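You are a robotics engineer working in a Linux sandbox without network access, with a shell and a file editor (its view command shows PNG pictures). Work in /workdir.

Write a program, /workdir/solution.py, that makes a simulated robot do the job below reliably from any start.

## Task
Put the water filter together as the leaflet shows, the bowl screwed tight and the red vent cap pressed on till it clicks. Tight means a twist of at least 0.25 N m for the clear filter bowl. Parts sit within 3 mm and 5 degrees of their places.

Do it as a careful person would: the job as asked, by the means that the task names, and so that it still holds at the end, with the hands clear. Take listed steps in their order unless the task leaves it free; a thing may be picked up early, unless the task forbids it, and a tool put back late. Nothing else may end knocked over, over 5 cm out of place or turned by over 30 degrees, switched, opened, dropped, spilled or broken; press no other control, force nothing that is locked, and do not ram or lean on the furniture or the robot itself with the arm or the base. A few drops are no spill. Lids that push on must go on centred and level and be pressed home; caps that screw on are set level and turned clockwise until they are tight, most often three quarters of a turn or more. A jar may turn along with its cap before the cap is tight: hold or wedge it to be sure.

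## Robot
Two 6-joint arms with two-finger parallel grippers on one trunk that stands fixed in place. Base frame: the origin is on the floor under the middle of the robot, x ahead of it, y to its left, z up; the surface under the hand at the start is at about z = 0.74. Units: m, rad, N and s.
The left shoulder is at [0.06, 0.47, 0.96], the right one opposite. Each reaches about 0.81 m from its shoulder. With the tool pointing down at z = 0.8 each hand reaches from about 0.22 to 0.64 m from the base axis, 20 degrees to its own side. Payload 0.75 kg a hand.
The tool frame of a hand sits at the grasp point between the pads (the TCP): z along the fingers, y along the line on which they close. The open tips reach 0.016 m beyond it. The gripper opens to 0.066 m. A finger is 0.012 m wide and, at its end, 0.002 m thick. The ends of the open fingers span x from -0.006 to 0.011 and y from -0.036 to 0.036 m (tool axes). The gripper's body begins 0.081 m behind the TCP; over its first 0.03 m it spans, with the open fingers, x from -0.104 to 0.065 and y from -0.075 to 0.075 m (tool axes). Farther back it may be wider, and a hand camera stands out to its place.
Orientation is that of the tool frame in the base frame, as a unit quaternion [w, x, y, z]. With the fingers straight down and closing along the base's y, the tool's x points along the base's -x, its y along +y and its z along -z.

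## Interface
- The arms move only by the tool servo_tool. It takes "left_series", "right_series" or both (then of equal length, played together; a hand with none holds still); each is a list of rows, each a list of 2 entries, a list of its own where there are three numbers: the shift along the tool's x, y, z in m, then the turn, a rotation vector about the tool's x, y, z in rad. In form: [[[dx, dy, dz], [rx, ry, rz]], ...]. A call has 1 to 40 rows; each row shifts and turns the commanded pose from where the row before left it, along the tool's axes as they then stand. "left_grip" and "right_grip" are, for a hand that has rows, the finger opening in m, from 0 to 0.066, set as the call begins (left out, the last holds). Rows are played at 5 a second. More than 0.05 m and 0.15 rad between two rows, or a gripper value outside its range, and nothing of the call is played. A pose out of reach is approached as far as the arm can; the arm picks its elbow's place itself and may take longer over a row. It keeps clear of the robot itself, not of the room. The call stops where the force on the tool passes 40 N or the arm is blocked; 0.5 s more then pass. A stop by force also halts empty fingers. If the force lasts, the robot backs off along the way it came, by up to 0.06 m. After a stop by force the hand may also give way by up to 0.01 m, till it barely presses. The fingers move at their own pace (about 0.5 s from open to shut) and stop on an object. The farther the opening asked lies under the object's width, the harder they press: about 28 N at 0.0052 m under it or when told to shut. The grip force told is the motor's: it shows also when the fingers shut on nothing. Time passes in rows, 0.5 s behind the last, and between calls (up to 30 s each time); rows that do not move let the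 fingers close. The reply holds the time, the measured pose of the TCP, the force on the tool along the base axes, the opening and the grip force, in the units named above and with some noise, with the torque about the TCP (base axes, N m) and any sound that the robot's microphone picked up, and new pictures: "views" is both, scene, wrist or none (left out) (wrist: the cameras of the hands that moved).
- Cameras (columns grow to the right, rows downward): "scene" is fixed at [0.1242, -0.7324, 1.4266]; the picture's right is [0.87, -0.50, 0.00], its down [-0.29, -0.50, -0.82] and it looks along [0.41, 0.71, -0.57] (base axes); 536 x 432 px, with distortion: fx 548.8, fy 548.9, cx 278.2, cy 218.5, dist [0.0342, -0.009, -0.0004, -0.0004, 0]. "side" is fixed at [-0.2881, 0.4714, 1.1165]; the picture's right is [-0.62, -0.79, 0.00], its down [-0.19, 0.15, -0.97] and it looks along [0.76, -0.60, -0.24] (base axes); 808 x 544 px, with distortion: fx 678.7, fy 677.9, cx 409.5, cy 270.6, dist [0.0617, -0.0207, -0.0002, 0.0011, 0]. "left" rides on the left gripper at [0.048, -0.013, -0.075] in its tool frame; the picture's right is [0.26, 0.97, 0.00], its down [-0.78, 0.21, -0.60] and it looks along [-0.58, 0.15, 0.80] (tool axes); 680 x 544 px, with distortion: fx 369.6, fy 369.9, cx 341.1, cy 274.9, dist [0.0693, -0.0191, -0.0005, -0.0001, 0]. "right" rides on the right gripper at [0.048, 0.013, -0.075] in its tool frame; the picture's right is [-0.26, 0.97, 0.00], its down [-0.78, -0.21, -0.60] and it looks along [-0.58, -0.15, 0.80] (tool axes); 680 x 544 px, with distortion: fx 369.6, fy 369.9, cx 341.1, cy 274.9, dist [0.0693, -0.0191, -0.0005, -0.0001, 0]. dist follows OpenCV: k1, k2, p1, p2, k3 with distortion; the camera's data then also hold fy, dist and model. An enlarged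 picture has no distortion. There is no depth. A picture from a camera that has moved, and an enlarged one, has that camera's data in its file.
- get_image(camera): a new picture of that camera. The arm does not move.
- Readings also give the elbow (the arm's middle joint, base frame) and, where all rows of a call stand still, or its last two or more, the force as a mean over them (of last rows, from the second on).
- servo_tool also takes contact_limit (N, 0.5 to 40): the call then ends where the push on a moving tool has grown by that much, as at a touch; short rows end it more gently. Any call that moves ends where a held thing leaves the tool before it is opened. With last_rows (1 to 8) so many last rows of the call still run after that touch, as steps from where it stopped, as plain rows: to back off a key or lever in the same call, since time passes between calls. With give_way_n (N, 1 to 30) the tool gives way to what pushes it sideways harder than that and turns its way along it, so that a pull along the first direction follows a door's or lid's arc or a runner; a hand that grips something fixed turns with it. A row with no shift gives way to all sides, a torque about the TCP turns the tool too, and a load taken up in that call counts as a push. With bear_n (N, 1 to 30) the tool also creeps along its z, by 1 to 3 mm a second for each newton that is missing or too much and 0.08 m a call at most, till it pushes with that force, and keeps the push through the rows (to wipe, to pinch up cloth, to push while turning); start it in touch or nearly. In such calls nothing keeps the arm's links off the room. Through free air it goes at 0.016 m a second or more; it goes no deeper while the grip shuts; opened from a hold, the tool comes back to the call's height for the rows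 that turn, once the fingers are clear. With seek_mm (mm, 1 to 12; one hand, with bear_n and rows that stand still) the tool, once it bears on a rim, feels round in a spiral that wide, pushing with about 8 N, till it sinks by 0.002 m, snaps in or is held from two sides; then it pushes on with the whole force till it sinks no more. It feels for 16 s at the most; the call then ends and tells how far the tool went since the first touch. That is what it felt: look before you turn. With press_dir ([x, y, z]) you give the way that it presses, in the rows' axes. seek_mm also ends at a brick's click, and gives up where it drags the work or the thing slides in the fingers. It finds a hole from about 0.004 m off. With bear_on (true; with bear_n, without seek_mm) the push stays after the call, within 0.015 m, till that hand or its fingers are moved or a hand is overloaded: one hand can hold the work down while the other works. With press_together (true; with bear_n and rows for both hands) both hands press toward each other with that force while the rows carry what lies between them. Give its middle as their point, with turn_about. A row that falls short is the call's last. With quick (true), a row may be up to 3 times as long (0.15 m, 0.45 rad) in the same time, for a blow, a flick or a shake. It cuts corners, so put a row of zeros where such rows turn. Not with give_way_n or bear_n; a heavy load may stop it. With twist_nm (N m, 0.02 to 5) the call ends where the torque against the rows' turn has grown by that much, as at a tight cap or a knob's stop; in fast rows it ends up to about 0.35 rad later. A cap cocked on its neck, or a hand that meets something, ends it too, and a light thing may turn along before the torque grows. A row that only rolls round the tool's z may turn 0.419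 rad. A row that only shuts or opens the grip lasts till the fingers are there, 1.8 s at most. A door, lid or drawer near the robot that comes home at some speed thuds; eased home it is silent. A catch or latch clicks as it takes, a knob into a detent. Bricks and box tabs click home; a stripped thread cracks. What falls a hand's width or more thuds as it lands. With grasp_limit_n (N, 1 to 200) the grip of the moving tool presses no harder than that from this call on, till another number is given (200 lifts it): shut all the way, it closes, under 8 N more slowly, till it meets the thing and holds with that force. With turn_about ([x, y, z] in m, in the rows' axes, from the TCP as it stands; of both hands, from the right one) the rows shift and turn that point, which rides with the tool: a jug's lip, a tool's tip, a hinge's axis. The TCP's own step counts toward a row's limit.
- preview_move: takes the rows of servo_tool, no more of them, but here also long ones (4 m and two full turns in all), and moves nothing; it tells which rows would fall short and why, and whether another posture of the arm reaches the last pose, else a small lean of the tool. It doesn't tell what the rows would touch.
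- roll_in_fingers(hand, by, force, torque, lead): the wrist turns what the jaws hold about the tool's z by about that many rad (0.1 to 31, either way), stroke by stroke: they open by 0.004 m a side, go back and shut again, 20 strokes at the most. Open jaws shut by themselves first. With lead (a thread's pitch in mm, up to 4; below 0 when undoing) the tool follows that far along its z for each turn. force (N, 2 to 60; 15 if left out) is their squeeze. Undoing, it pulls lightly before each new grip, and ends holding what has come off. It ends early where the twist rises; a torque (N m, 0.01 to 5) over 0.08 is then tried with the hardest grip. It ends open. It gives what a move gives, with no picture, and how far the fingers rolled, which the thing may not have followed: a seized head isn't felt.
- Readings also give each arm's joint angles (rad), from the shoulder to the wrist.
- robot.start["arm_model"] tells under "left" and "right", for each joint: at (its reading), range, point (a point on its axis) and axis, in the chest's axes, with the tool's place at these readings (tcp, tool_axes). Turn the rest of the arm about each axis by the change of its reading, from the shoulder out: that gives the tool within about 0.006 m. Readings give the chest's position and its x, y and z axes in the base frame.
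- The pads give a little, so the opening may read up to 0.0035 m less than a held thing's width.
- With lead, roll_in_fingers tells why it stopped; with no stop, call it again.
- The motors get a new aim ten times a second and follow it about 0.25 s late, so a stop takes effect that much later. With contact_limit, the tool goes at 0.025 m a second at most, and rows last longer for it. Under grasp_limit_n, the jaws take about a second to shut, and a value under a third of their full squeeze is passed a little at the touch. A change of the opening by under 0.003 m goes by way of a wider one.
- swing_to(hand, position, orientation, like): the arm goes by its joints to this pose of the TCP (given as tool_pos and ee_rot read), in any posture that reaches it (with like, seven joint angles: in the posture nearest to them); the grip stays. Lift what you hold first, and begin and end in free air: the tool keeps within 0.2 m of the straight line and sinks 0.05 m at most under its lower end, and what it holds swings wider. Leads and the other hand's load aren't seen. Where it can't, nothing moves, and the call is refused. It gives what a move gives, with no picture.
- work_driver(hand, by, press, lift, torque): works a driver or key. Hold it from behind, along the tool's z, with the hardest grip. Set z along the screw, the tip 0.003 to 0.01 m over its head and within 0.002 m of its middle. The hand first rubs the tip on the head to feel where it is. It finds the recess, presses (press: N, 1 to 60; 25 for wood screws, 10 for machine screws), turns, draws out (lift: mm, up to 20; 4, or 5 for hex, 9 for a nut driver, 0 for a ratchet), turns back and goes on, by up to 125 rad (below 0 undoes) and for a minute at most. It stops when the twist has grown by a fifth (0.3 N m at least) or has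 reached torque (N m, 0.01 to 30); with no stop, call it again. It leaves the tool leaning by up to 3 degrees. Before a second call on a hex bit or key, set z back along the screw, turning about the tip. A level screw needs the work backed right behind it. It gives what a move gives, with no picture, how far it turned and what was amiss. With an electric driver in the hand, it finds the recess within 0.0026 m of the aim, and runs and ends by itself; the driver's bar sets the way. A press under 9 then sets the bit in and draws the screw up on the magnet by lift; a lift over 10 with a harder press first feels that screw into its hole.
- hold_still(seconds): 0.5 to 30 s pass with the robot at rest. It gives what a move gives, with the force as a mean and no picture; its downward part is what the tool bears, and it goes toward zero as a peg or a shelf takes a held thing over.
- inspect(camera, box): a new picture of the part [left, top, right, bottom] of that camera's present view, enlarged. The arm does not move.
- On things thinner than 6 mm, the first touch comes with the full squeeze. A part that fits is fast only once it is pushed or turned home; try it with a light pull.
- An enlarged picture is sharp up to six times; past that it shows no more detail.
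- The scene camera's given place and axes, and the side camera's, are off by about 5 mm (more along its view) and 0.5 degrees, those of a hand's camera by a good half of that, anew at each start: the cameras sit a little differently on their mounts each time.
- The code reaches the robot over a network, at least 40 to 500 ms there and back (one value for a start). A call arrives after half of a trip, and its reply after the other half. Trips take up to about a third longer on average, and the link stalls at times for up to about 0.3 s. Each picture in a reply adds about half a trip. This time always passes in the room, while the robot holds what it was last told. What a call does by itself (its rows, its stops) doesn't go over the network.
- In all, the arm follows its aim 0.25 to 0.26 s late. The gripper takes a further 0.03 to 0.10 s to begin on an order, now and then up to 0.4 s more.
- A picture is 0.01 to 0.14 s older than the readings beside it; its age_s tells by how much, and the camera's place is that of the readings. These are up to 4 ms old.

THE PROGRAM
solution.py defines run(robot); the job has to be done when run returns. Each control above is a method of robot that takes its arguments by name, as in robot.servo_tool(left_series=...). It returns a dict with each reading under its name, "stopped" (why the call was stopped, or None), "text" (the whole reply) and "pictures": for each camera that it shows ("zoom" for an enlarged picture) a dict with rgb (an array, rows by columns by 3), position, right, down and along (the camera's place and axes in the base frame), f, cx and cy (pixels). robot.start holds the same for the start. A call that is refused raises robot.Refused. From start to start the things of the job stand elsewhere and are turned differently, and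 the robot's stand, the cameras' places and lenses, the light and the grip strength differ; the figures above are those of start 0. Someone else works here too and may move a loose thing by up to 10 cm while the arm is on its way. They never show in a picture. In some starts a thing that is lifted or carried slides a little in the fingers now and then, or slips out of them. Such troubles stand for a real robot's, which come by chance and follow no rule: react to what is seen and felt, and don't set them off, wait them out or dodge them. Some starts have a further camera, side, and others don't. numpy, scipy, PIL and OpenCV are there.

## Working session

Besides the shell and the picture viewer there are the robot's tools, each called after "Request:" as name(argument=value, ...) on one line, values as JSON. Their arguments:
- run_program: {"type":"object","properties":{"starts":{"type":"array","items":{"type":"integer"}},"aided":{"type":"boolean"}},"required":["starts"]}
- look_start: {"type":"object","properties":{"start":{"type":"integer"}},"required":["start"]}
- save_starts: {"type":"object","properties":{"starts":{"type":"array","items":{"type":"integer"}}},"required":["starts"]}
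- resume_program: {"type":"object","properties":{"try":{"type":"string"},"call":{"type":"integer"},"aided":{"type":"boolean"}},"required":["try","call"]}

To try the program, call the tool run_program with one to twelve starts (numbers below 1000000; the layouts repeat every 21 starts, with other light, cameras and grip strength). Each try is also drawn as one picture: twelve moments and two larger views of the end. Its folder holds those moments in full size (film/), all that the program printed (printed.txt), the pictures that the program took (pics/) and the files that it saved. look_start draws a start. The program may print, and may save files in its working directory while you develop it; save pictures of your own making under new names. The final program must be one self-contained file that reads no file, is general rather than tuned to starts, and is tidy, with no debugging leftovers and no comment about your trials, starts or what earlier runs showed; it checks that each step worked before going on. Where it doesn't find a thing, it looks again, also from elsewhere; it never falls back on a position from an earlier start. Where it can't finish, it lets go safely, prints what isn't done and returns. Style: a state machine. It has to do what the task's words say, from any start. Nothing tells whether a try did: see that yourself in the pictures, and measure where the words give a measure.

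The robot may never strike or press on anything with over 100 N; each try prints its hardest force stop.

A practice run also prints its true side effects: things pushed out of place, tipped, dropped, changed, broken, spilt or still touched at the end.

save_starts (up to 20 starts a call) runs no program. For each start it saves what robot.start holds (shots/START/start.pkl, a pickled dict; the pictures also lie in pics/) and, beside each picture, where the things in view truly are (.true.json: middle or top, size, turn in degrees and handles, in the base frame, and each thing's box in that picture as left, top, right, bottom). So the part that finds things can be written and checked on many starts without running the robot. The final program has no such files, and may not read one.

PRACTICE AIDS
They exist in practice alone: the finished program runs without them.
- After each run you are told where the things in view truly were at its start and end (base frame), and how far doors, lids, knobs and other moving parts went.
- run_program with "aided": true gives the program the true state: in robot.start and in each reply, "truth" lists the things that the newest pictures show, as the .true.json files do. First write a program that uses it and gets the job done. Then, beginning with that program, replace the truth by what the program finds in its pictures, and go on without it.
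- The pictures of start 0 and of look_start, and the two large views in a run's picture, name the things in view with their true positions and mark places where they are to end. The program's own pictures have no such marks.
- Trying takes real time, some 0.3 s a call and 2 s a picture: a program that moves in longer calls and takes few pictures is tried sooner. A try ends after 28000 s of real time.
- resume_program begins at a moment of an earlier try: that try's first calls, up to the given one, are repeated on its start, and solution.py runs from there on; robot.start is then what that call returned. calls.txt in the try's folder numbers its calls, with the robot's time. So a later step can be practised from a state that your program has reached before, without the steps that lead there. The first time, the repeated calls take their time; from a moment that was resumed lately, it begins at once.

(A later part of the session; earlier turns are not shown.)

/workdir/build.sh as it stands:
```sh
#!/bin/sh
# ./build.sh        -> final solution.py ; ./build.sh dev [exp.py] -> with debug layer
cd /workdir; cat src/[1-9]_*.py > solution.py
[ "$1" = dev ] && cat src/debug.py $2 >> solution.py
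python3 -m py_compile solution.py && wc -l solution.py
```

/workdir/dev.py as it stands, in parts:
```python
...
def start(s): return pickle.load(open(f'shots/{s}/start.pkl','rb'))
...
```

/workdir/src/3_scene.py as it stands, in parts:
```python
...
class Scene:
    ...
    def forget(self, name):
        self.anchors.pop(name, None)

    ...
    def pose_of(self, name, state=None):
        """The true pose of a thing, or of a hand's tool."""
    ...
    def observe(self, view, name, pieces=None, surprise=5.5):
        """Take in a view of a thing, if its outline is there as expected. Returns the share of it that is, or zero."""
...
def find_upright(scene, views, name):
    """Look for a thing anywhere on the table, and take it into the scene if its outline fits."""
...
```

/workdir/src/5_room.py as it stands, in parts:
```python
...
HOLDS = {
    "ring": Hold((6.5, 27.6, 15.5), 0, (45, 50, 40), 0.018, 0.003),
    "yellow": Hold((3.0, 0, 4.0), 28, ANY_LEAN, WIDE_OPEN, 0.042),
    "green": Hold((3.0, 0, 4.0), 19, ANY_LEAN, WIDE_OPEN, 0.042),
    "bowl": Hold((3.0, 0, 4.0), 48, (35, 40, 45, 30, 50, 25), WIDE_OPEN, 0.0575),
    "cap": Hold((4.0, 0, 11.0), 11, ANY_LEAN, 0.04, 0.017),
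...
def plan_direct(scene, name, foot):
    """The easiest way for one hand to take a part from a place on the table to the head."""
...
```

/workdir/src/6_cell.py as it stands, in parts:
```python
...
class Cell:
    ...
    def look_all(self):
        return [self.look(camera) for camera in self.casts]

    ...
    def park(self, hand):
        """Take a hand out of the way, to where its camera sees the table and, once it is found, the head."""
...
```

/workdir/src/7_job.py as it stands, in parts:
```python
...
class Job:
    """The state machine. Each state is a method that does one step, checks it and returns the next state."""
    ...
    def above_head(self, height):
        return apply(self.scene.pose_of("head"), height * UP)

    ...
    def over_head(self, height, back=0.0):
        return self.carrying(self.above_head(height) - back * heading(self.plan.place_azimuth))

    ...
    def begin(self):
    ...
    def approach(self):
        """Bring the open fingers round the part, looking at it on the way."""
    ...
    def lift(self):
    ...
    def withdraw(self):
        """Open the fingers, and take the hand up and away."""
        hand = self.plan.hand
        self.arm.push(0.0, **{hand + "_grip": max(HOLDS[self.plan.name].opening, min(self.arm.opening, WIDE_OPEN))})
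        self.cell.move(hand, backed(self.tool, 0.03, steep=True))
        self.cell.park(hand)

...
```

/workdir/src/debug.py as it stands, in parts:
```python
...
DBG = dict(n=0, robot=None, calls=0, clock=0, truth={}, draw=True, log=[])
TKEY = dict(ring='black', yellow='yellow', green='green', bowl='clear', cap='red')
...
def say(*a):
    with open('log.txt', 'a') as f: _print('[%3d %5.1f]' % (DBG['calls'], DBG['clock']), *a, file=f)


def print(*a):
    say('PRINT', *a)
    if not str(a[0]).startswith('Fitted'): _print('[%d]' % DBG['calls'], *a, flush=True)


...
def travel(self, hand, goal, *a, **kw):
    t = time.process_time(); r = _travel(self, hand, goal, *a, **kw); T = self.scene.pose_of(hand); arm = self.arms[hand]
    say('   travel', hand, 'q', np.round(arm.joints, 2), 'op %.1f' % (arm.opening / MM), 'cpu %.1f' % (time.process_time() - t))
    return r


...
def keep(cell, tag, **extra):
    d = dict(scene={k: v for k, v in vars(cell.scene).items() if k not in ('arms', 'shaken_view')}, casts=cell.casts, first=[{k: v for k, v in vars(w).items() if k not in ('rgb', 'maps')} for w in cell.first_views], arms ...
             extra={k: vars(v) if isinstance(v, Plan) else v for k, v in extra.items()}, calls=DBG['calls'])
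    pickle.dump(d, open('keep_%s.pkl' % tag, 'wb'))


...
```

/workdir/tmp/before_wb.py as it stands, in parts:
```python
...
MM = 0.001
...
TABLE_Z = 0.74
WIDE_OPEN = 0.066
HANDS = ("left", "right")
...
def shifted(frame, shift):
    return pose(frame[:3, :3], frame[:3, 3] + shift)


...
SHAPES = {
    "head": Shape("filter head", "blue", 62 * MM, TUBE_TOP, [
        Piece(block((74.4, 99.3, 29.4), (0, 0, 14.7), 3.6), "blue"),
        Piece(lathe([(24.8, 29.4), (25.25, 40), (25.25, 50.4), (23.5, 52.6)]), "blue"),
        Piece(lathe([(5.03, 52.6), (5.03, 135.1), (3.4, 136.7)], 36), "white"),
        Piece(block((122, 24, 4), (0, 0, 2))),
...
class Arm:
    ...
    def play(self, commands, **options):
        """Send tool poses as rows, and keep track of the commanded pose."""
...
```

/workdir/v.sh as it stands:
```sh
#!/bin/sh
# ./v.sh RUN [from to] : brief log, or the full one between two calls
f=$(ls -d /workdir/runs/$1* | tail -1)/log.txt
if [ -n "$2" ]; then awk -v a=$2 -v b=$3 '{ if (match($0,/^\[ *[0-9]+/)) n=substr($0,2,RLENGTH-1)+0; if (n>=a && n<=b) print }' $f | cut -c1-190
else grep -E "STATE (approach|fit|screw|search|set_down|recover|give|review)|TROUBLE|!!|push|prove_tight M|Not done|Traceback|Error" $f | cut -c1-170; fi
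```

Request:
run_program(starts=[2019,2020,2023,2024,2025,2027,2031,2026,2030,2021], aided=true)

```text
start 2019: the program ran to its end; ended at 644 s after 278 calls; force stops 0; side effects: none; picture: runs/046_start2019/film.png
truly, at the start (base frame, m): black seal ring middle [0.495, -0.262, 0.744], turned -175.0 degrees; yellow softener cartridge middle [0.342, 0.0, 0.764], turned 80.0 degrees; green carbon cartridge middle [0.459, 0.038, 0.756], turned -147.0 degrees; clear filter bowl middle [0.558, -0.144, 0.799], turned 142.0 degrees; red vent cap middle [0.565, 0.143, 0.748], turned 162.0 degrees
truly, at the end (base frame, m): black seal ring middle [0.52, -0.05, 0.774], turned -177.0 degrees; yellow softener cartridge middle [0.52, -0.049, 0.817], turned 52.0 degrees; green carbon cartridge middle [0.52, -0.051, 0.857], turned -124.0 degrees; clear filter bowl middle [0.52, -0.05, 0.838], turned 135.0 degrees; red vent cap middle [0.52, -0.05, 0.896], turned 171.0 degrees
[83] Setback: the green carbon cartridge has slid in the fingers.
[101] Setback: the green carbon cartridge has slid in the fingers.
[278] The filter is put together.

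start 2020: the program ran to its end; ended at 772 s after 332 calls; force stops 0; side effects: none; picture: runs/046_start2020/film.png
truly, at the start (base frame, m): black seal ring middle [0.496, -0.176, 0.744], turned 107.0 degrees; yellow softener cartridge middle [0.396, 0.061, 0.764], turned 160.0 degrees; green carbon cartridge middle [0.373, 0.256, 0.756], turned 98.0 degrees; clear filter bowl middle [0.48, -0.282, 0.799], turned -53.0 degrees; red vent cap middle [0.451, 0.329, 0.748], turned 8.0 degrees
truly, at the end (base frame, m): black seal ring middle [0.57, 0.0, 0.774], turned 121.0 degrees; yellow softener cartridge middle [0.57, -0.001, 0.817], turned 169.0 degrees; green carbon cartridge middle [0.571, 0.0, 0.857], turned 92.0 degrees; clear filter bowl middle [0.57, 0.0, 0.838], turned -1.0 degrees; red vent cap middle [0.57, 0.0, 0.896], turned -14.0 degrees
[129] Setback: the right hand was stopped on its way.
[294] Setback: the red vent cap is not where it was.
[332] The filter is put together.

start 2023: the program ran to its end; ended at 703 s after 301 calls; force stops 0; side effects: none; picture: runs/046_start2023/film.png
truly, at the start (base frame, m): black seal ring middle [0.45, 0.196, 0.744], turned -108.0 degrees; yellow softener cartridge middle [0.365, -0.127, 0.764], turned -146.0 degrees; green carbon cartridge middle [0.526, 0.313, 0.756], turned -63.0 degrees; clear filter bowl middle [0.435, -0.005, 0.799], turned 127.0 degrees; red vent cap middle [0.487, 0.076, 0.748], turned 128.0 degrees
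truly, at the end (base frame, m): black seal ring middle [0.52, -0.05, 0.774], turned -151.0 degrees; yellow softener cartridge middle [0.52, -0.05, 0.817], turned -107.0 degrees; green carbon cartridge middle [0.521, -0.05, 0.857], turned -85.0 degrees; clear filter bowl middle [0.52, -0.05, 0.838], turned 98.0 degrees; red vent cap middle [0.52, -0.05, 0.896], turned 139.0 degrees
[9] Setback: the black seal ring is not where it was.
[140] Setback: the clear filter bowl has slid in the fingers.
[301] The filter is put together.

start 2024: the program ran to its end; ended at 745 s after 314 calls; force stops 0; side effects: none; picture: runs/046_start2024/film.png
truly, at the start (base frame, m): black seal ring middle [0.425, 0.198, 0.744], turned 140.0 degrees; yellow softener cartridge middle [0.447, -0.06, 0.764], turned -61.0 degrees; green carbon cartridge middle [0.362, -0.015, 0.756], turned 44.0 degrees; clear filter bowl middle [0.341, -0.217, 0.799], turned -121.0 degrees; red vent cap middle [0.555, 0.153, 0.748], turned 141.0 degrees
truly, at the end (base frame, m): black seal ring middle [0.519, 0.0, 0.774], turned 135.0 degrees; yellow softener cartridge middle [0.52, 0.0, 0.817], turned -35.0 degrees; green carbon cartridge middle [0.52, 0.0, 0.857], turned 83.0 degrees; clear filter bowl middle [0.52, 0.0, 0.838], turned -109.0 degrees; red vent cap middle [0.52, 0.0, 0.896], turned 159.0 degrees
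[9] Setback: the black seal ring is not where it was.
[94] Setback: the left hand was stopped on its way.
[314] The filter is put together.

start 2025: the program ran to its end; ended at 594 s after 243 calls; force stops 0; side effects: none; picture: runs/046_start2025/film.png
truly, at the start (base frame, m): black seal ring middle [0.466, 0.27, 0.744], turned 147.0 degrees; yellow softener cartridge middle [0.463, -0.109, 0.764], turned -14.0 degrees; green carbon cartridge middle [0.489, 0.137, 0.756], turned -143.0 degrees; clear filter bowl middle [0.557, -0.158, 0.799], turned 166.0 degrees; red vent cap middle [0.639, 0.316, 0.748], turned 33.0 degrees
truly, at the end (base frame, m): black seal ring middle [0.57, 0.051, 0.774], turned 146.0 degrees; yellow softener cartridge middle [0.57, 0.05, 0.817], turned 5.0 degrees; green carbon cartridge middle [0.571, 0.05, 0.857], turned -117.0 degrees; clear filter bowl middle [0.57, 0.05, 0.838], turned -166.0 degrees; red vent cap middle [0.57, 0.05, 0.896], turned 24.0 degrees
[243] The filter is put together.

start 2027: the program ran to its end; ended at 603 s after 275 calls; force stops 0; side effects: none; picture: runs/046_start2027/film.png
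truly, at the start (base frame, m): black seal ring middle [0.432, 0.185, 0.744], turned -42.0 degrees; yellow softener cartridge middle [0.324, -0.122, 0.764], turned -82.0 degrees; green carbon cartridge middle [0.467, -0.082, 0.756], turned 147.0 degrees; clear filter bowl middle [0.377, -0.019, 0.799], turned -121.0 degrees; red vent cap middle [0.523, 0.257, 0.748], turned 164.0 degrees
truly, at the end (base frame, m): black seal ring middle [0.52, 0.05, 0.774], turned -69.0 degrees; yellow softener cartridge middle [0.52, 0.05, 0.817], turned -95.0 degrees; green carbon cartridge middle [0.52, 0.051, 0.857], turned 128.0 degrees; clear filter bowl middle [0.52, 0.05, 0.838], turned -115.0 degrees; red vent cap middle [0.52, 0.05, 0.896], turned 157.0 degrees
[231] Setback: the red vent cap is not where it was.
[275] The filter is put together.

start 2031: the program ran to its end; ended at 524 s after 238 calls; force stops 0; side effects: none; picture: runs/046_start2031/film.png
truly, at the start (base frame, m): black seal ring middle [0.573, -0.159, 0.744], turned -58.0 degrees; yellow softener cartridge middle [0.409, -0.288, 0.764], turned 6.0 degrees; green carbon cartridge middle [0.441, 0.009, 0.756], turned -85.0 degrees; clear filter bowl middle [0.472, -0.191, 0.799], turned 100.0 degrees; red vent cap middle [0.493, 0.228, 0.748], turned -134.0 degrees
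truly, at the end (base frame, m): black seal ring middle [0.52, -0.05, 0.774], turned -151.0 degrees; yellow softener cartridge middle [0.52, -0.05, 0.817], turned -8.0 degrees; green carbon cartridge middle [0.52, -0.049, 0.857], turned -64.0 degrees; clear filter bowl middle [0.52, -0.05, 0.838], turned 119.0 degrees; red vent cap middle [0.52, -0.05, 0.896], turned -153.0 degrees
[238] The filter is put together.

start 2026: the program ran to its end; ended at 649 s after 273 calls; force stops 1, the hardest at 40 N; side effects: none; picture: runs/046_start2026/film.png
truly, at the start (base frame, m): black seal ring middle [0.593, -0.135, 0.744], turned -144.0 degrees; yellow softener cartridge middle [0.553, 0.186, 0.764], turned 119.0 degrees; green carbon cartridge middle [0.421, 0.171, 0.756], turned -65.0 degrees; clear filter bowl middle [0.449, 0.039, 0.799], turned -170.0 degrees; red vent cap middle [0.485, 0.162, 0.748], turned 124.0 degrees
truly, at the end (base frame, m): black seal ring middle [0.52, 0.0, 0.774], turned -146.0 degrees; yellow softener cartridge middle [0.52, 0.0, 0.817], turned 129.0 degrees; green carbon cartridge middle [0.521, -0.001, 0.857], turned -71.0 degrees; clear filter bowl middle [0.52, 0.0, 0.838], turned 167.0 degrees; red vent cap middle [0.52, 0.0, 0.896], turned 92.0 degrees
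[273] The filter is put together.

start 2030: the program ran to its end; ended at 648 s after 299 calls; force stops 0; side effects: none; picture: runs/046_start2030/film.png
truly, at the start (base frame, m): black seal ring middle [0.358, -0.038, 0.744], turned 62.0 degrees; yellow softener cartridge middle [0.469, 0.088, 0.764], turned 117.0 degrees; green carbon cartridge middle [0.681, 0.184, 0.756], turned 126.0 degrees; clear filter bowl middle [0.402, -0.265, 0.799], turned 39.0 degrees; red vent cap middle [0.47, 0.287, 0.748], turned -17.0 degrees
truly, at the end (base frame, m): black seal ring middle [0.52, -0.05, 0.774], turned 97.0 degrees; yellow softener cartridge middle [0.52, -0.05, 0.817], turned 141.0 degrees; green carbon cartridge middle [0.52, -0.051, 0.857], turned 117.0 degrees; clear filter bowl middle [0.52, -0.05, 0.838], turned 89.0 degrees; red vent cap middle [0.52, -0.05, 0.896], turned -39.0 degrees; leaflet middle [0.671, -0.114, 0.873], turned -97.0 degrees
[46] Setback: the yellow softener cartridge has slid in the fingers.
[140] Setback: the clear filter bowl has slid in the fingers.
[299] The filter is put together.

start 2021: the program ran to its end; ended at 990 s after 476 calls; force stops 0; side effects: none; picture: runs/046_start2021/film.png
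truly, at the start (base frame, m): black seal ring middle [0.409, 0.059, 0.744], turned -46.0 degrees; yellow softener cartridge middle [0.425, -0.219, 0.764], turned -5.0 degrees; green carbon cartridge middle [0.624, 0.151, 0.756], turned 133.0 degrees; clear filter bowl middle [0.505, -0.314, 0.799], turned 102.0 degrees; red vent cap middle [0.464, 0.242, 0.748], turned -8.0 degrees
truly, at the end (base frame, m): black seal ring middle [0.512, -0.052, 0.79], turned -55.0 degrees; yellow softener cartridge middle [0.425, -0.219, 0.764], turned -5.0 degrees; green carbon cartridge middle [0.624, 0.151, 0.756], turned 133.0 degrees; clear filter bowl middle [0.505, -0.314, 0.799], turned 102.0 degrees; red vent cap middle [0.464, 0.242, 0.748], turned -8.0 degrees; leaflet middle [0.729, -0.138, 0.873], turned -97.0 degrees
[28] Setback: the left hand was stopped on its way.
[42] Setback: the black seal ring is not where it was.
[80] Setback: the black seal ring is not to be seen.
[116] Setback: the black seal ring is not to be seen.
[152] Setback: the black seal ring is not to be seen.
[188] Setback: the black seal ring is not to be seen.
[224] Setback: the black seal ring is not to be seen.
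[260] Setback: the black seal ring is not to be seen.
[296] Setback: the black seal ring is not to be seen.
[332] Setback: the black seal ring is not to be seen.
[368] Setback: the black seal ring is not to be seen.
[404] Setback: the black seal ring is not to be seen.
[440] Setback: the black seal ring is not to be seen.
[476] Setback: the black seal ring is not to be seen.
[476] Not done: black seal ring, yellow softener cartridge, green carbon cartridge, clear filter bowl, red vent cap.
```

```bash
cd /workdir; ./v.sh 046_start2021 8 44 | grep -v "obs head\|obs [ygbc]" | cut -c1-250 | head -70; echo; ./v.sh 046_start2020 124 133 | grep -v "obs " | cut -c1-250 | head -20; echo;  ./v.sh 046_start2024 88 100 | grep -v "obs " | cut -c1-250 | head -24; echo; grep -B3 -A3 '!!.*stopped' runs/046_start2026/log.txt | cut -c1-250
```

```text
[  8  36.4]    mv left to [415. 118. 803.] err [-0.9 -1.2  1.6] deg [ 0.2  0.1 -0.2] b [0. 0. 0.] F [-4  2  0] M [ 0.17 -0.02  0.17] op 18.5/0
[  8  36.4]    travel left q [-0.67  0.51  2.02  1.2  -0.35 -0.86] op 18.5 cpu 0.1
[  9  37.3]      obs ring left ok sup 0.96 n 187 sur 1.3 d(mm) [-1.3  1.8  1. ] rot 0.1
[ 10  40.4]    mv left to [423.  99. 782.] err [ 0.9 -0.5  0.2] deg [ 0.1  0.1 -0.1] b [0. 0. 0.] F [-2  0 -2] M [ 0.05 -0.02  0.12] op 18.5/0
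[ 11  41.3]      obs ring left ok sup 0.97 n 212 sur 0.7 d(mm) [-0.2  0.1 -0.1] rot 0.1
[ 12  44.2]    mv left to [432.  81. 761.] err [ 1.5 -1.7  2.1] deg [-0.1 -0.1 -0.3] b [-0.4  0.2 -0.1] F [ 2 -2 -2] M [ 0.13 -0.01  0.16] op 18.5/0
[ 13  46.7]    mv left to [431.  81. 760.] err [ 1.  -1.2  1.5] deg [-0.1 -0.3 -0.2] b [-1.   1.  -1.1] F [ 3  0 -1] M [-0.17 -0.05 -0.24] op 18.5/0
[ 13  46.7]   >> ring est [410.4  62.7 744. ] tilt 0.0 foot-head [-112.   109.3    0. ] | true(13) [409.  59. 744.] tilt 0 yaw -46.0
[ 13  46.7] STATE lift ring left 
[ 15  49.9]    mv left to [432.  81. 791.] err [ 0.5  0.  -2.5] deg [ 0.3 -0.   0. ] b [-1.   1.1 -1.3] F [ 2 -1 -2] M [ 0.26 -0.09  0.08] op 2.6/20
[ 16  50.8]      obs ring left ok sup 0.94 n 221 sur 1.0 d(mm) [-0.9  2.3  1.4] rot 1.7
[ 16  50.8]   >> ring est [410.8  63.1 772.1] tilt 1.5 foot-head [-111.6  109.6   28.1] | true(16) [408.  61. 773.] tilt 2 yaw -52.0
[ 16  50.8] STATE carry ring left 
[ 17  54.7]    mv left to [502.  31. 912.] err [ 0.8  0.4 -0.2] deg [0.2 0.2 0. ] b [-1.   1.1 -1.3] F [ 2 -1  0] M [ 0.06  0.27 -0.05] op 2.6/20
[ 17  54.7]    travel left q [-0.74  0.57  1.43  2.75 -0.42 -2.62] op 2.6 cpu 0.1
[ 18  55.5]      obs ring left ok sup 0.98 n 231 sur 1.2 d(mm) [-0.6  1.9  0.6] rot 0.6
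[ 18  55.5]   >> ring est [483.   11.4 894.8] tilt 0.5 foot-head [-39.2  58.  150.8] | true(18) [481.   9. 895.] tilt 1 yaw -43.0
[ 19  58.6]    mv left to [542. -27. 910.] err [-0.7  0.7  2.5] deg [ 0.1  0.1 -0.3] b [0. 0. 0.] F [0 0 0] M [ 0.17  0.07 -0.08] op 2.0/20
[ 20  59.5]      obs ring left NO sup 0.03 n 7 sur 0.6 d(mm) [-0.3  1.5  0.6] rot 0.1
[ 20  59.5]      obs ring left ok sup 0.97 n 249 sur 1.6 d(mm) [ 0.   2.4 -6. ] rot 5.8
[ 21  59.5]      obs ring right* ok sup 1.00 n 186 sur 0.7 d(mm) [ 0.3 -0.4 -0.6] rot 0.1
[ 21  59.5]   >> ring est [521.3 -45.4 888.3] tilt 5.8 foot-head [ -0.6   1.9 144.4] | true(21) [519. -48. 889.] tilt 6 yaw -45.0
[ 21  59.5] STATE fit_ring ring left 
[ 22  64.0]    mv left to [543. -26. 826.] err [-1.3 -0.4 -0.9] deg [ 0.1  0.2 -0. ] b [ 0.4 -0.4 -1.2] F [-2  1 -2] M [-0.14 -0.17  0.15] op 2.0/20
[ 23  66.9]    mv left to [543. -26. 827.] err [-1.   0.4 -3.6] deg [ 0.2  0.3 -0.1] b [ 0.9 -0.  -0.2] F [ 2 -2 -2] M [-0.03 -0.15  0.06] op 2.0/20
[ 24  70.0]    mv left to [543. -26. 829.] err [-0.4  0.4 -1.1] deg [0.2 0.1 0.1] b [ 1.  -0.3  1.7] F [-2  2 -1] M [-0.13 -0.18  0.15] op 2.0/20
[ 25  70.9]      obs ring left ok sup 0.90 n 214 sur 0.5 d(mm) [-0.   0.3  0. ] rot 0.3
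[ 26  70.9]      obs ring right* ok sup 0.99 n 184 sur 1.1 d(mm) [0.1 0.1 0.2] rot 0.1
[ 26  70.9]   >> ring est [522.6 -46.2 807.3] tilt 0.4 foot-head [ 0.6  0.6 63.3] | true(26) [521. -49. 808.] tilt 0 yaw -44.0
[ 27  74.4]    mv left to [543. -27. 824.] err [ 1.  -0.4  1.5] deg [ 0.  -0.1  0.1] b [ 0.7 -0.4  1.4] F [ 2 -1 -2] M [-0.13 -0.13  0.14] op 2.0/21
[ 28  76.2]    !! servo_tool ['stopped in row 6 (left hand): the held thing left the tool; the commanded pose is now the measured one']
[ 28  76.2]    mv left to [542. -26. 823.] err [-1.8  0.6  2.6] deg [-0.   0.4 -0.2] b [-0.2  0.  -0. ] F [-4  2  0] M [-0.02 -0.23  0.16] op 0.0/14
[ 28  76.2] TROUBLE in fit_ring the left hand was stopped on its way
[ 28  76.2] PRINT Setback: the left hand was stopped on its way.
[ 28  76.2] STATE recover ring left 
[ 30  79.8]    mv left to [542. -26. 858.] err [ 4.9 -1.6 16.2] deg [-0.8 -1.3  0.2] b [-0.2  0.  -0. ] F [ 5 -3 -3] M [-0.18 -0.13  0.15] op 18.0/0
[ 32  85.0]    mv left to [ 330.  330. 1000.] err [-1.   0.5  1.1] deg [ 0.2 -0.  -0.2] b [-0.2  0.  -0. ] F [-2  0 -2] M [-0.09 -0.07  0.06] op 66.0/0
[ 32  85.0]    travel left q [-0.32 -0.34  2.15  2.85 -1.11 -2.27] op 66.0 cpu 0.1
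[ 32  85.0] STATE review ring left 
[ 36  85.0]    recognise ring False cpu 2.8
[ 36  85.0]      obs ring right* NO sup 0.00 n 0 sur 0.0 d(mm) [ 0.  0. -0.] rot 0.0
[ 36  85.0]      obs ring left* NO sup 0.01 n 2 sur 0.6 d(mm) [ 0.1 -0.   1.8] rot 0.2
[ 36  85.0]      obs ring side* NO sup 0.10 n 15 sur 3.2 d(mm) [-0.  -0.2  9.6] rot 1.0
[ 36  85.0] STATE survey ring left 
[ 40  92.0]      obs ring right ok sup 0.82 n 14 sur 0.2 d(mm) [-3.2 -1.2 -0. ] rot 0.0
[ 40  92.0]      obs ring right ok sup 0.83 n 15 sur 0.1 d(mm) [-0.2 -0.2 -0. ] rot 0.0
[ 40  92.0]      obs ring left NO sup 0.00 n 0 sur 0.0 d(mm) [0. 0. 0.] rot 0.0
[ 40  92.0]      obs ring side NO sup 0.04 n 2 sur 0.2 d(mm) [-0.3 -0.2  0. ] rot 0.0
[ 40  92.0]   >> ring est [568.9  22.3 744. ] tilt 0.0 foot-head [46.7 68.8  0. ] | true(40) [512. -52. 790.] tilt 35 yaw -55.0
[ 40  92.0]   >> yellow est [ 427.4 -215.7  764. ] tilt 0.0 foot-head [ -94.8 -169.2   -0. ] | true(40) [ 425. -219.  764.] tilt 0 yaw -5.0
[ 40  92.0]   >> green est [626.3 153.8 756. ] tilt 0.0 foot-head [104.  200.3  -0. ] | true(40) [624. 151. 756.] tilt 0 yaw 133.0
[ 40  92.0]   >> bowl est [ 507.2 -311.1  799.3] tilt 0.0 foot-head [ -15.1 -264.6    0. ] | true(40) [ 505. -314.  799.] tilt 0 yaw 102.0
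[ 40  92.0]   >> cap est [465.5 245.1 748.5] tilt 0.0 foot-head [-56.8 291.6   0. ] | true(40) [464. 242. 748.] tilt 0 yaw -8.0
[ 40  92.0] missing [] cpu 2.9
[ 40  92.0] STATE choose None None 
[ 40  92.0] cpu 1.2
[ 40  92.0] STATE approach ring left cost 1.2 lean 45 side -1 az -56 -33 spot None
[ 41 100.6]    mv left to [565.  78. 803.] err [-1.2 -1.8  1.9] deg [ 0.1 -0.3 -0.7] b [0. 0. 0.] F [ 5 -3 -2] M [ 0.05  0.04 -0.12] op 17.6/0
[ 41 100.6]    travel left q [-0.58  0.82  1.37  2.16 -0.37 -1.91] op 17.6 cpu 0.1
[ 42 101.5]      obs ring left NO sup 0.02 n 4 sur 0.3 d(mm) [-0.5 -0.  -0. ] rot 0.0
[ 42 101.5]      obs ring left NO sup 0.02 n 4 sur 0.6 d(mm) [-4.7  2.  -0. ] rot 0.0
[ 42 101.5] TROUBLE in approach the black seal ring is not where it was
[ 42 101.5] PRINT Setback: the black seal ring is not where it was.
[ 42 101.5] STATE recover ring left 
[ 44 105.6]    mv left to [564.  77. 835.] err [ 0.5 -0.7 -0.4] deg [-0.1  0.1 -0.2] b [0. 0. 0.] F [ 8 -4 -2] M [ 0.11  0.19 -0.19] op 17.6/0

[125 271.7]    mv right to [ 480. -284.  792.] err [0.  0.6 1.1] deg [ 0.1 -0.1 -0.4] b [ 0.2  0.2 -0.7] F [ 0  1 -2] M [-0.01 -0.24 -0.19] op 65.9/0
[125 271.7]   >> bowl est [ 480.6 -284.   799.3] tilt 0.0 foot-head [ -89.6 -282.2   -0. ] | true(125) [ 480. -282.  799.] tilt 0 yaw -53.0
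[125 271.7] STATE lift bowl right 
[127 275.7]    mv right to [ 480. -284.  823.] err [-1.  -0.5 -1.1] deg [-0.1  0.2 -0.4] b [ 0.1 -0.2 -0.9] F [ 1  2 -2] M [-0.01 -0.08 -0.14] op 57.6/34
[128 276.6]   >> bowl est [ 478.8 -284.2  828.7] tilt 0.0 foot-head [ -91.4 -282.4   29.4] | true(128) [ 479. -282.  829.] tilt 0 yaw -54.0
[128 276.6] STATE carry bowl right 
[129 279.0]    !! servo_tool ["right hand out of reach, approached as far as the arm can: row 4 (row 4: the arm can't take that pose from thi"]
[129 279.0]    mv right to [519. -49. 944.] err [ -25.2 -137.5  -73.6] deg [  6.8   3.5 -17.3] b [ 0.1 -0.2 -0.9] F [-9 -4  4] M [ 0.   -0.23 -0.2 ] op 57.6/34
[129 279.0] TROUBLE in carry the right hand was stopped on its way
[129 279.0] PRINT Setback: the right hand was stopped on its way.
[129 279.0] STATE recover bowl right 
[129 279.0] STATE put_back bowl right 
[129 279.0] STATE set_down bowl right 
[131 283.5]    mv right to [420.  60. 823.] err [ 0.5 -0.4 -1.8] deg [-0.4  0.2 -0.2] b [0. 0. 0.] F [ 3  7 -3] M [-0.21 -0.01 -0.14] op 57.6/33
[131 283.5]    travel right q [ 1.04  0.8   1.34  2.41 -0.33 -2.22] op 57.6 cpu 0.1
[132 284.4]   >> bowl est [420.4  59.4 827.6] tilt 0.4 foot-head [-150.    60.8   28.3] | true(132) [421.  62. 827.] tilt 1 yaw -21.0
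[133 287.7]    mv right to [420.  60. 801.] err [-2.3 -1.1 -2.5] deg [-0.3  0.4 -0.1] b [0. 0. 0.] F [-2 -6  0] M [0.25 0.07 0.11] op 57.6/33

[ 88 207.2]    mv left to [362. -10. 763.] err [ 1.9  0.1 -0.2] deg [ 0.  -0.1  0.5] b [-0.2  1.  -1. ] F [-1  1 -2] M [-0.24 -0.22  0.02] op 65.9/0
[ 89 210.0]    mv left to [361. -10. 764.] err [-0.5 -1.7  1. ] deg [-0.1 -0.2 -0.2] b [-1.1  0.4 -0.4] F [-3  2 -1] M [-0.24 -0.27 -0.03] op 65.9/0
[ 90 212.8]    mv left to [362. -10. 763.] err [-1.  -0.6  0.3] deg [-0.1 -0.2 -0.3] b [-0.3  1.  -0.7] F [-1  0  0] M [ 0.13  0.02 -0.05] op 65.9/0
[ 90 212.8]   >> green est [362.  -10.2 756. ] tilt 0.0 foot-head [-157.7  -14.9   -0.1] | true(90) [362. -15. 756.] tilt 0 yaw 44.0
[ 90 212.8] STATE lift green left 
[ 92 216.3]    mv left to [361. -10. 793.] err [-0.5  1.4 -1.3] deg [ 0.2 -0.2  0.1] b [ 0.4  0.8 -0.5] F [ 3 -2 -2] M [0.27 0.23 0.01] op 42.1/23
[ 93 217.2]   >> green est [361.   -9.3 784.9] tilt 0.5 foot-head [-158.9  -14.    28.8] | true(93) [361. -14. 785.] tilt 0 yaw 44.0
[ 93 217.2] STATE carry green left 
[ 94 220.1]    !! servo_tool ['stopped in row 9 (left hand): the held thing left the tool; the commanded pose is now the measured one']
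[ 94 220.1]    mv left to [470.  55. 914.] err [1.4 0.3 2.3] deg [-0.2 -0.2  0.4] b [ 0.4  0.8 -0.5] F [-2  2 -1] M [-0.08 -0.21 -0.04] op 0.0/18
[ 94 220.1] TROUBLE in carry the left hand was stopped on its way
[ 94 220.1] PRINT Setback: the left hand was stopped on its way.
[ 94 220.1] STATE recover green left 
[ 96 223.8]    mv left to [473.  55. 950.] err [ 0.9  0.1 12.4] deg [-0.9 -1.4  0.1] b [0. 0. 0.] F [-2  4 -3] M [-0.18 -0.08 -0.04] op 65.9/0
[ 98 228.3]    mv left to [ 330.  330. 1000.] err [ 0.2 -0.8  1.6] deg [ 0.1 -0.4  0. ] b [0. 0. 0.] F [-1 -1 -1] M [ 0.03 -0.23  0.04] op 65.9/0
[ 98 228.3]    travel left q [-0.31 -0.32  2.14 -0.32  1.08  0.87] op 65.9 cpu 0.1
[ 98 228.3] STATE review green left 

[221 557.6] turned 1079.5 short 0.9 twist 0.15 M [-0.12  0.54  0.02] F [ 13.4 -16.4   0.3] op 57.5
[222 559.4] turned 1082.6 short 1.8 twist 0.31 M [-0.26 -0.33  0.39] F [ 1.2 -1.7  0. ] op 57.3
[223 561.0] turned 1085.9 short 2.5 twist 0.43 M [-0.41  0.16  0.3 ] F [ 19.4 -20.2  -0.9] op 56.8
[224 562.5]    !! servo_tool ['stopped in row 5 (left hand): the force on the tool passed its limit at 40 N (the readings are from after the ']
[224 562.5] turned 1088.5 short 3.9 twist 0.66 M [0.49 0.   0.3 ] F [ 3.  -3.4 -0.4] op 57.0
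[229 571.0] turned 1090.2 short 2.3 twist 0.38 M [0.69 0.21 0.76] F [ 14.3 -18.9   2. ] op 57.3
[230 572.6] turned 1093.4 short 3.1 twist 0.51 M [ 0.47 -0.07  0.82] F [ 5.2 -9.2 -0.3] op 57.3
```

View /workdir/runs/046_start2021/film.png

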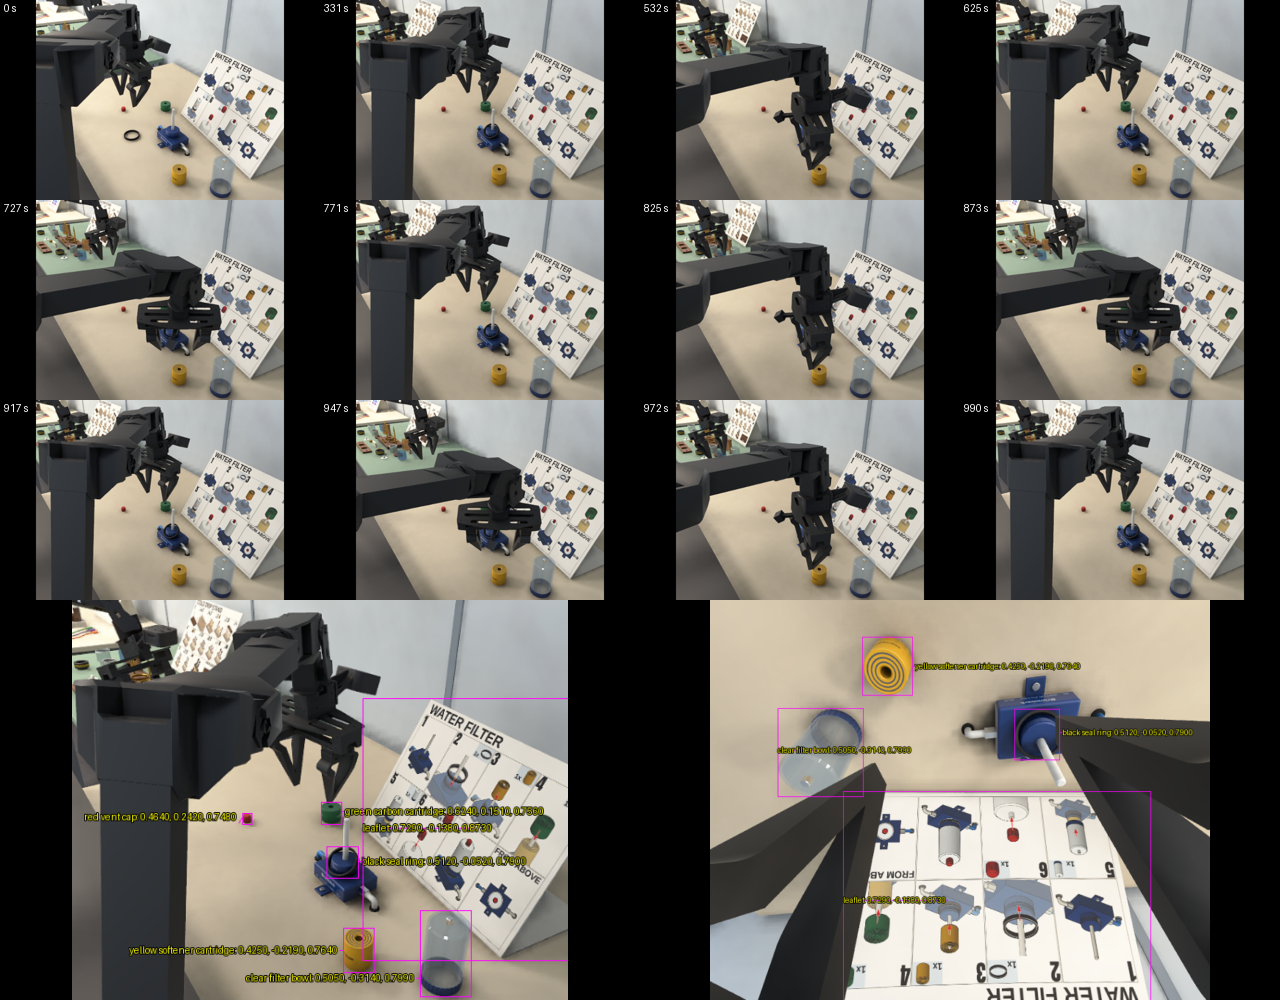

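```bash
cd /workdir && grep ">> green" runs/046_start2024/log.txt | sed -n 4,14p | cut -c1-200; ./v.sh 046_start2024 98 112 | grep "green\|STATE" | cut -c1-200 | head -30; ls runs/046_start2024/pics | sed -n 45,75p | tr '\n' ' '; python3 -c "
import pickle
s=pickle.load(open('shots/1003/start.pkl','rb')); import numpy as np
print(np.array(s['arm_model']['left']['range']))"
```

```text
[ 80 182.4]   >> green est [362.1 -10.5 756. ] tilt 0.0 foot-head [-157.7  -15.3   -0. ] | true(80) [362. -15. 756.] tilt 0 yaw 44.0
[ 90 212.8]   >> green est [362.  -10.2 756. ] tilt 0.0 foot-head [-157.7  -14.9   -0.1] | true(90) [362. -15. 756.] tilt 0 yaw 44.0
[ 93 217.2]   >> green est [361.   -9.3 784.9] tilt 0.5 foot-head [-158.9  -14.    28.8] | true(93) [361. -14. 785.] tilt 0 yaw 44.0
[106 236.4]   >> green est [421.8  13.3 756. ] tilt 0.0 foot-head [-97.4   8.4  -0.1] | true(106) [423.   9. 756.] tilt 0 yaw 59.0
[113 259.7]   >> green est [421.5  13.2 756. ] tilt 0.0 foot-head [-97.7   8.3  -0. ] | true(113) [423.   9. 756.] tilt 0 yaw 59.0
[116 263.9]   >> green est [419.6  12.5 783.2] tilt 0.5 foot-head [-99.8   7.6  27.1] | true(116) [421.   8. 783.] tilt 0 yaw 59.0
[118 268.2]   >> green est [471.  -46.5 903.9] tilt 0.6 foot-head [-48.4 -51.2 147.8] | true(118) [472. -51. 904.] tilt 1 yaw 82.0
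[123 278.4]   >> green est [518.2   5.8 904.7] tilt 0.3 foot-head [ -1.1   1.  148.7] | true(123) [519.   1. 905.] tilt 0 yaw 82.0
[130 295.8]   >> green est [520.4   5.7 890. ] tilt 1.4 foot-head [  0.9   0.6 134. ] | true(130) [521.   1. 890.] tilt 1 yaw 83.0
[133 302.0]   >> green est [518.9   4.7 885.1] tilt 0.4 foot-head [ -0.5  -0.1 129. ] | true(133) [520.   0. 885.] tilt 0 yaw 83.0
[139 311.6]   >> green est [519.3   4.8 856.6] tilt 0.0 foot-head [ -0.   -0.  100.6] | true(139) [520.   0. 857.] tilt 0 yaw 83.0
[ 98 228.3] STATE review green left 
[102 228.3]    recognise green False cpu 3.1
[102 228.3]      obs green scene* NO sup 0.00 n 0 sur 0.0 d(mm) [0. 0. 0.] rot 0.0
[102 228.3]      obs green right* NO sup 0.00 n 0 sur 0.0 d(mm) [0. 0. 0.] rot 0.0
[102 228.3]      obs green left* NO sup 0.00 n 0 sur 0.0 d(mm) [0. 0. 0.] rot 0.0
[102 228.3]      obs green side* NO sup 0.00 n 0 sur 0.0 d(mm) [0. 0. 0.] rot 0.0
[102 228.3] STATE survey green left 
[106 236.4]      obs green right ok sup 1.00 n 30 sur 0.1 d(mm) [ 0.1  0.3 -0. ] rot 0.0
[106 236.4]      obs green right ok sup 1.00 n 30 sur 0.1 d(mm) [-0. -0. -0.] rot 0.0
[106 236.4]      obs green left ok sup 0.97 n 31 sur 0.6 d(mm) [-0.4 -0.2 -0.1] rot 0.0
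[106 236.4]      obs green side ok sup 0.90 n 19 sur 0.0 d(mm) [ 0. -0. -0.] rot 0.0
[106 236.4]   >> green est [421.8  13.3 756. ] tilt 0.0 foot-head [-97.4   8.4  -0.1] | true(106) [423.   9. 756.] tilt 0 yaw 59.0
[106 236.4] STATE choose None None 
[106 236.4] STATE approach green right cost 0.7 lean 35 side 1 az 23 45 spot None
[108 246.4]      obs green right ok sup 0.98 n 109 sur 0.5 d(mm) [-0.5 -0.1  0. ] rot 0.0
[110 250.5]      obs green right ok sup 0.97 n 130 sur 0.6 d(mm) [0.2 0.1 0. ] rot 0.0
059_zoom.json 059_zoom.png 060_scene.json 060_scene.png 061_right.json 061_right.png 062_left.json 062_left.png 063_side.json 063_side.png 067_right.json 067_right.png 070_right.json 070_right.png 075_right.json 075_right.png 077_right.json 077_right.png 080_right.json 080_right.png 081_zoom.json 081_zoom.png 087_right.json 087_right.png 088_zoom.json 088_zoom.png 094_right.json 094_right.png 095_zoom.json 095_zoom.png 096_scene.json [[-3.05433  3.05433]
 [-1.81514  1.22173]
 [ 0.       0.     ]
 [ 0.03491  3.10669]
 [-3.05433  3.05433]
 [-1.8326   2.19911]
 [-3.05433  3.05433]]
```

```bash
cd /workdir && for r in 2019 2023 2030; do grep -B14 "TROUBLE.*slid" runs/046_start$r/log.txt | grep "STATE\|>>\|TROUBLE" | cut -c1-170; done; cat > e23.py <<'E'


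def snapshot(job, tag, name):
    cell = job.cell
    for hand in HANDS: cell.park(hand)
    views = cell.look_all()
    t = DBG['truth'].get(TKEY[name])
    print('DROP', tag, name, 'call', t['call'] - DBG['calls'], np.round(np.array(t['centre']) / MM), 'tilt', t['tilt'], 'yaw', t['yaw'], 'rel', np.round((np.array(t['centre']) - job.above_head(0.0)) / MM))
    keep(cell, 'drop_%s_%s' % (tag, name), views=[{k: (v.astype(np.float16) if k == 'rgb' else v) for k, v in vars(w).items() if k != 'maps'} for w in views], truth=DBG['truth'], name=name)
    return views, t


def experiment(robot):
    DBG['draw'] = False
    job = Job(robot); cell = job.cell; scene = job.scene
    job.begin()
    rng = np.random.default_rng(int(robot.start['left_tool_pos'][0] * 1e4) + int(robot.start['right_tool_pos'][0] * 1e4))
    n = 0
    for name in ('cap', 'green', 'yellow', 'ring', 'bowl'):
        for rep in range(2):
            if name not in scene.anchors: break
            job.plan = plan_direct(scene, name, scene.pose_of(name)[:3, 3])
            if job.plan.cost > 6: print('skip', name); break
            hand = job.plan.hand
            try:
                job.approach(); job.lift()
                mode = rng.random()
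                top = 0.137 if name != 'cap' else 0.157
                goal = job.over_head(top + 0.014, 0.07)
                if mode < 0.25 and name != 'cap':
                    cell.travel(hand, goal); goal = job.over_head(top + 0.012)
                    goal = shifted(goal, np.append(rng.normal(0, 0.001, 2), 0))
                arm = job.arm; play = arm.play; share = rng.uniform(0.3, 1.0) if mode >= 0.25 else rng.uniform(0.6, 1.3)
                def split(commands, **o):
                    k = max(int(share * (len(commands) - 3)), 1)
                    arm.play = play
                    play(commands[:k], **o)
                    say('release at', np.round((scene.pose_of(name)[:3, 3] - job.above_head(0.0)) / MM)); DBG['rel'] = np.round((scene.pose_of(name)[:3, 3] - job.above_head(0.0)) / MM)
                    return play(commands[k:] + commands[-1:], **{hand + '_grip': min(HOLDS[name].width + 0.012, WIDE_OPEN)})
                arm.play = split
                cell.travel(hand, goal)
                scene.forget(name); job.withdraw()
            except Trouble as e:
                print('trouble', e); job.arm.__dict__.pop('play', None); scene.forget(name); job.withdraw()
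            job.arm.__dict__.pop('play', None)
            n += 1
            print('from', DBG.get('rel'))
            views, t = snapshot(job, '%d' % n, name)
            if t['tilt'] > 8 or abs(t['centre'][2] - TABLE_Z - SHAPES[name].height / 2) > 0.003 or not find_upright(scene, views, name): break
            for v in views: scene.observe(v, name)
E
./build.sh dev e23.py
```

```text
[ 80 184.6]   >> green est [457.8  42.8 756. ] tilt 0.0 foot-head [-61.   87.8  -0.1] | true(80) [459.  38. 756.] tilt 0 yaw -147.0
[ 80 184.6] STATE lift green left 
[ 83 189.2]   >> green est [459.1  43.8 771.1] tilt 1.3 foot-head [-60.2  88.6  15. ] | true(83) [461.  39. 771.] tilt 1 yaw -148.0
[ 83 189.2] TROUBLE in lift the green carbon cartridge has slid in the fingers
[ 98 218.4]   >> green est [459.3  43.  756. ] tilt 0.0 foot-head [-59.6  88.2  -0.1] | true(98) [461.  38. 756.] tilt 0 yaw -149.0
[ 98 218.4] STATE lift green left 
[101 223.7]   >> green est [458.2  43.3 763.3] tilt 15.2 foot-head [-56.6  88.1   7.8] | true(101) [460.  39. 763.] tilt 16 yaw -143.0
[101 223.7] TROUBLE in lift the green carbon cartridge has slid in the fingers
[135 307.1]   >> bowl est [467.8 -97.8 940.4] tilt 4.3 foot-head [-49.6 -46.4 141.3] | true(135) [ 469. -100.  941.] tilt 5 yaw 121.0
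[140 317.1]   >> bowl est [521.  -46.9 946.5] tilt 0.7 foot-head [  1.9   1.2 147.2] | true(140) [521. -49. 946.] tilt 1 yaw 121.0
[140 317.1] TROUBLE in carry the clear filter bowl has slid in the fingers
[ 42  95.9]   >> yellow est [468.3  84.3 764. ] tilt 0.0 foot-head [-50.9 137.3  -0.1] | true(42) [469.  88. 764.] tilt 0 yaw 117.0
[ 42  95.9] STATE lift yellow right 
[ 46 100.2]   >> yellow est [464.4  86.5 770.3] tilt 1.4 foot-head [-54.8 138.9   6.2] | true(46) [468.  85. 766.] tilt 0 yaw 123.0
[ 46 100.2] TROUBLE in lift the yellow softener cartridge has slid in the fingers
[138 275.3]   >> bowl est [ 400.9 -262.4  829. ] tilt 0.2 foot-head [-117.1 -212.5   29.7] | true(138) [ 403. -262.  809.] tilt 1 yaw 42.0
[138 275.3] STATE carry bowl right 
[140 280.8]   >> bowl est [453.3 -98.8 933.6] tilt 6.3 foot-head [-58.5 -47.5 134.7] | true(140) [468. -96. 926.] tilt 0 yaw 76.0
[140 280.8] TROUBLE in carry the clear filter bowl has slid in the fingers
2319 solution.py
```

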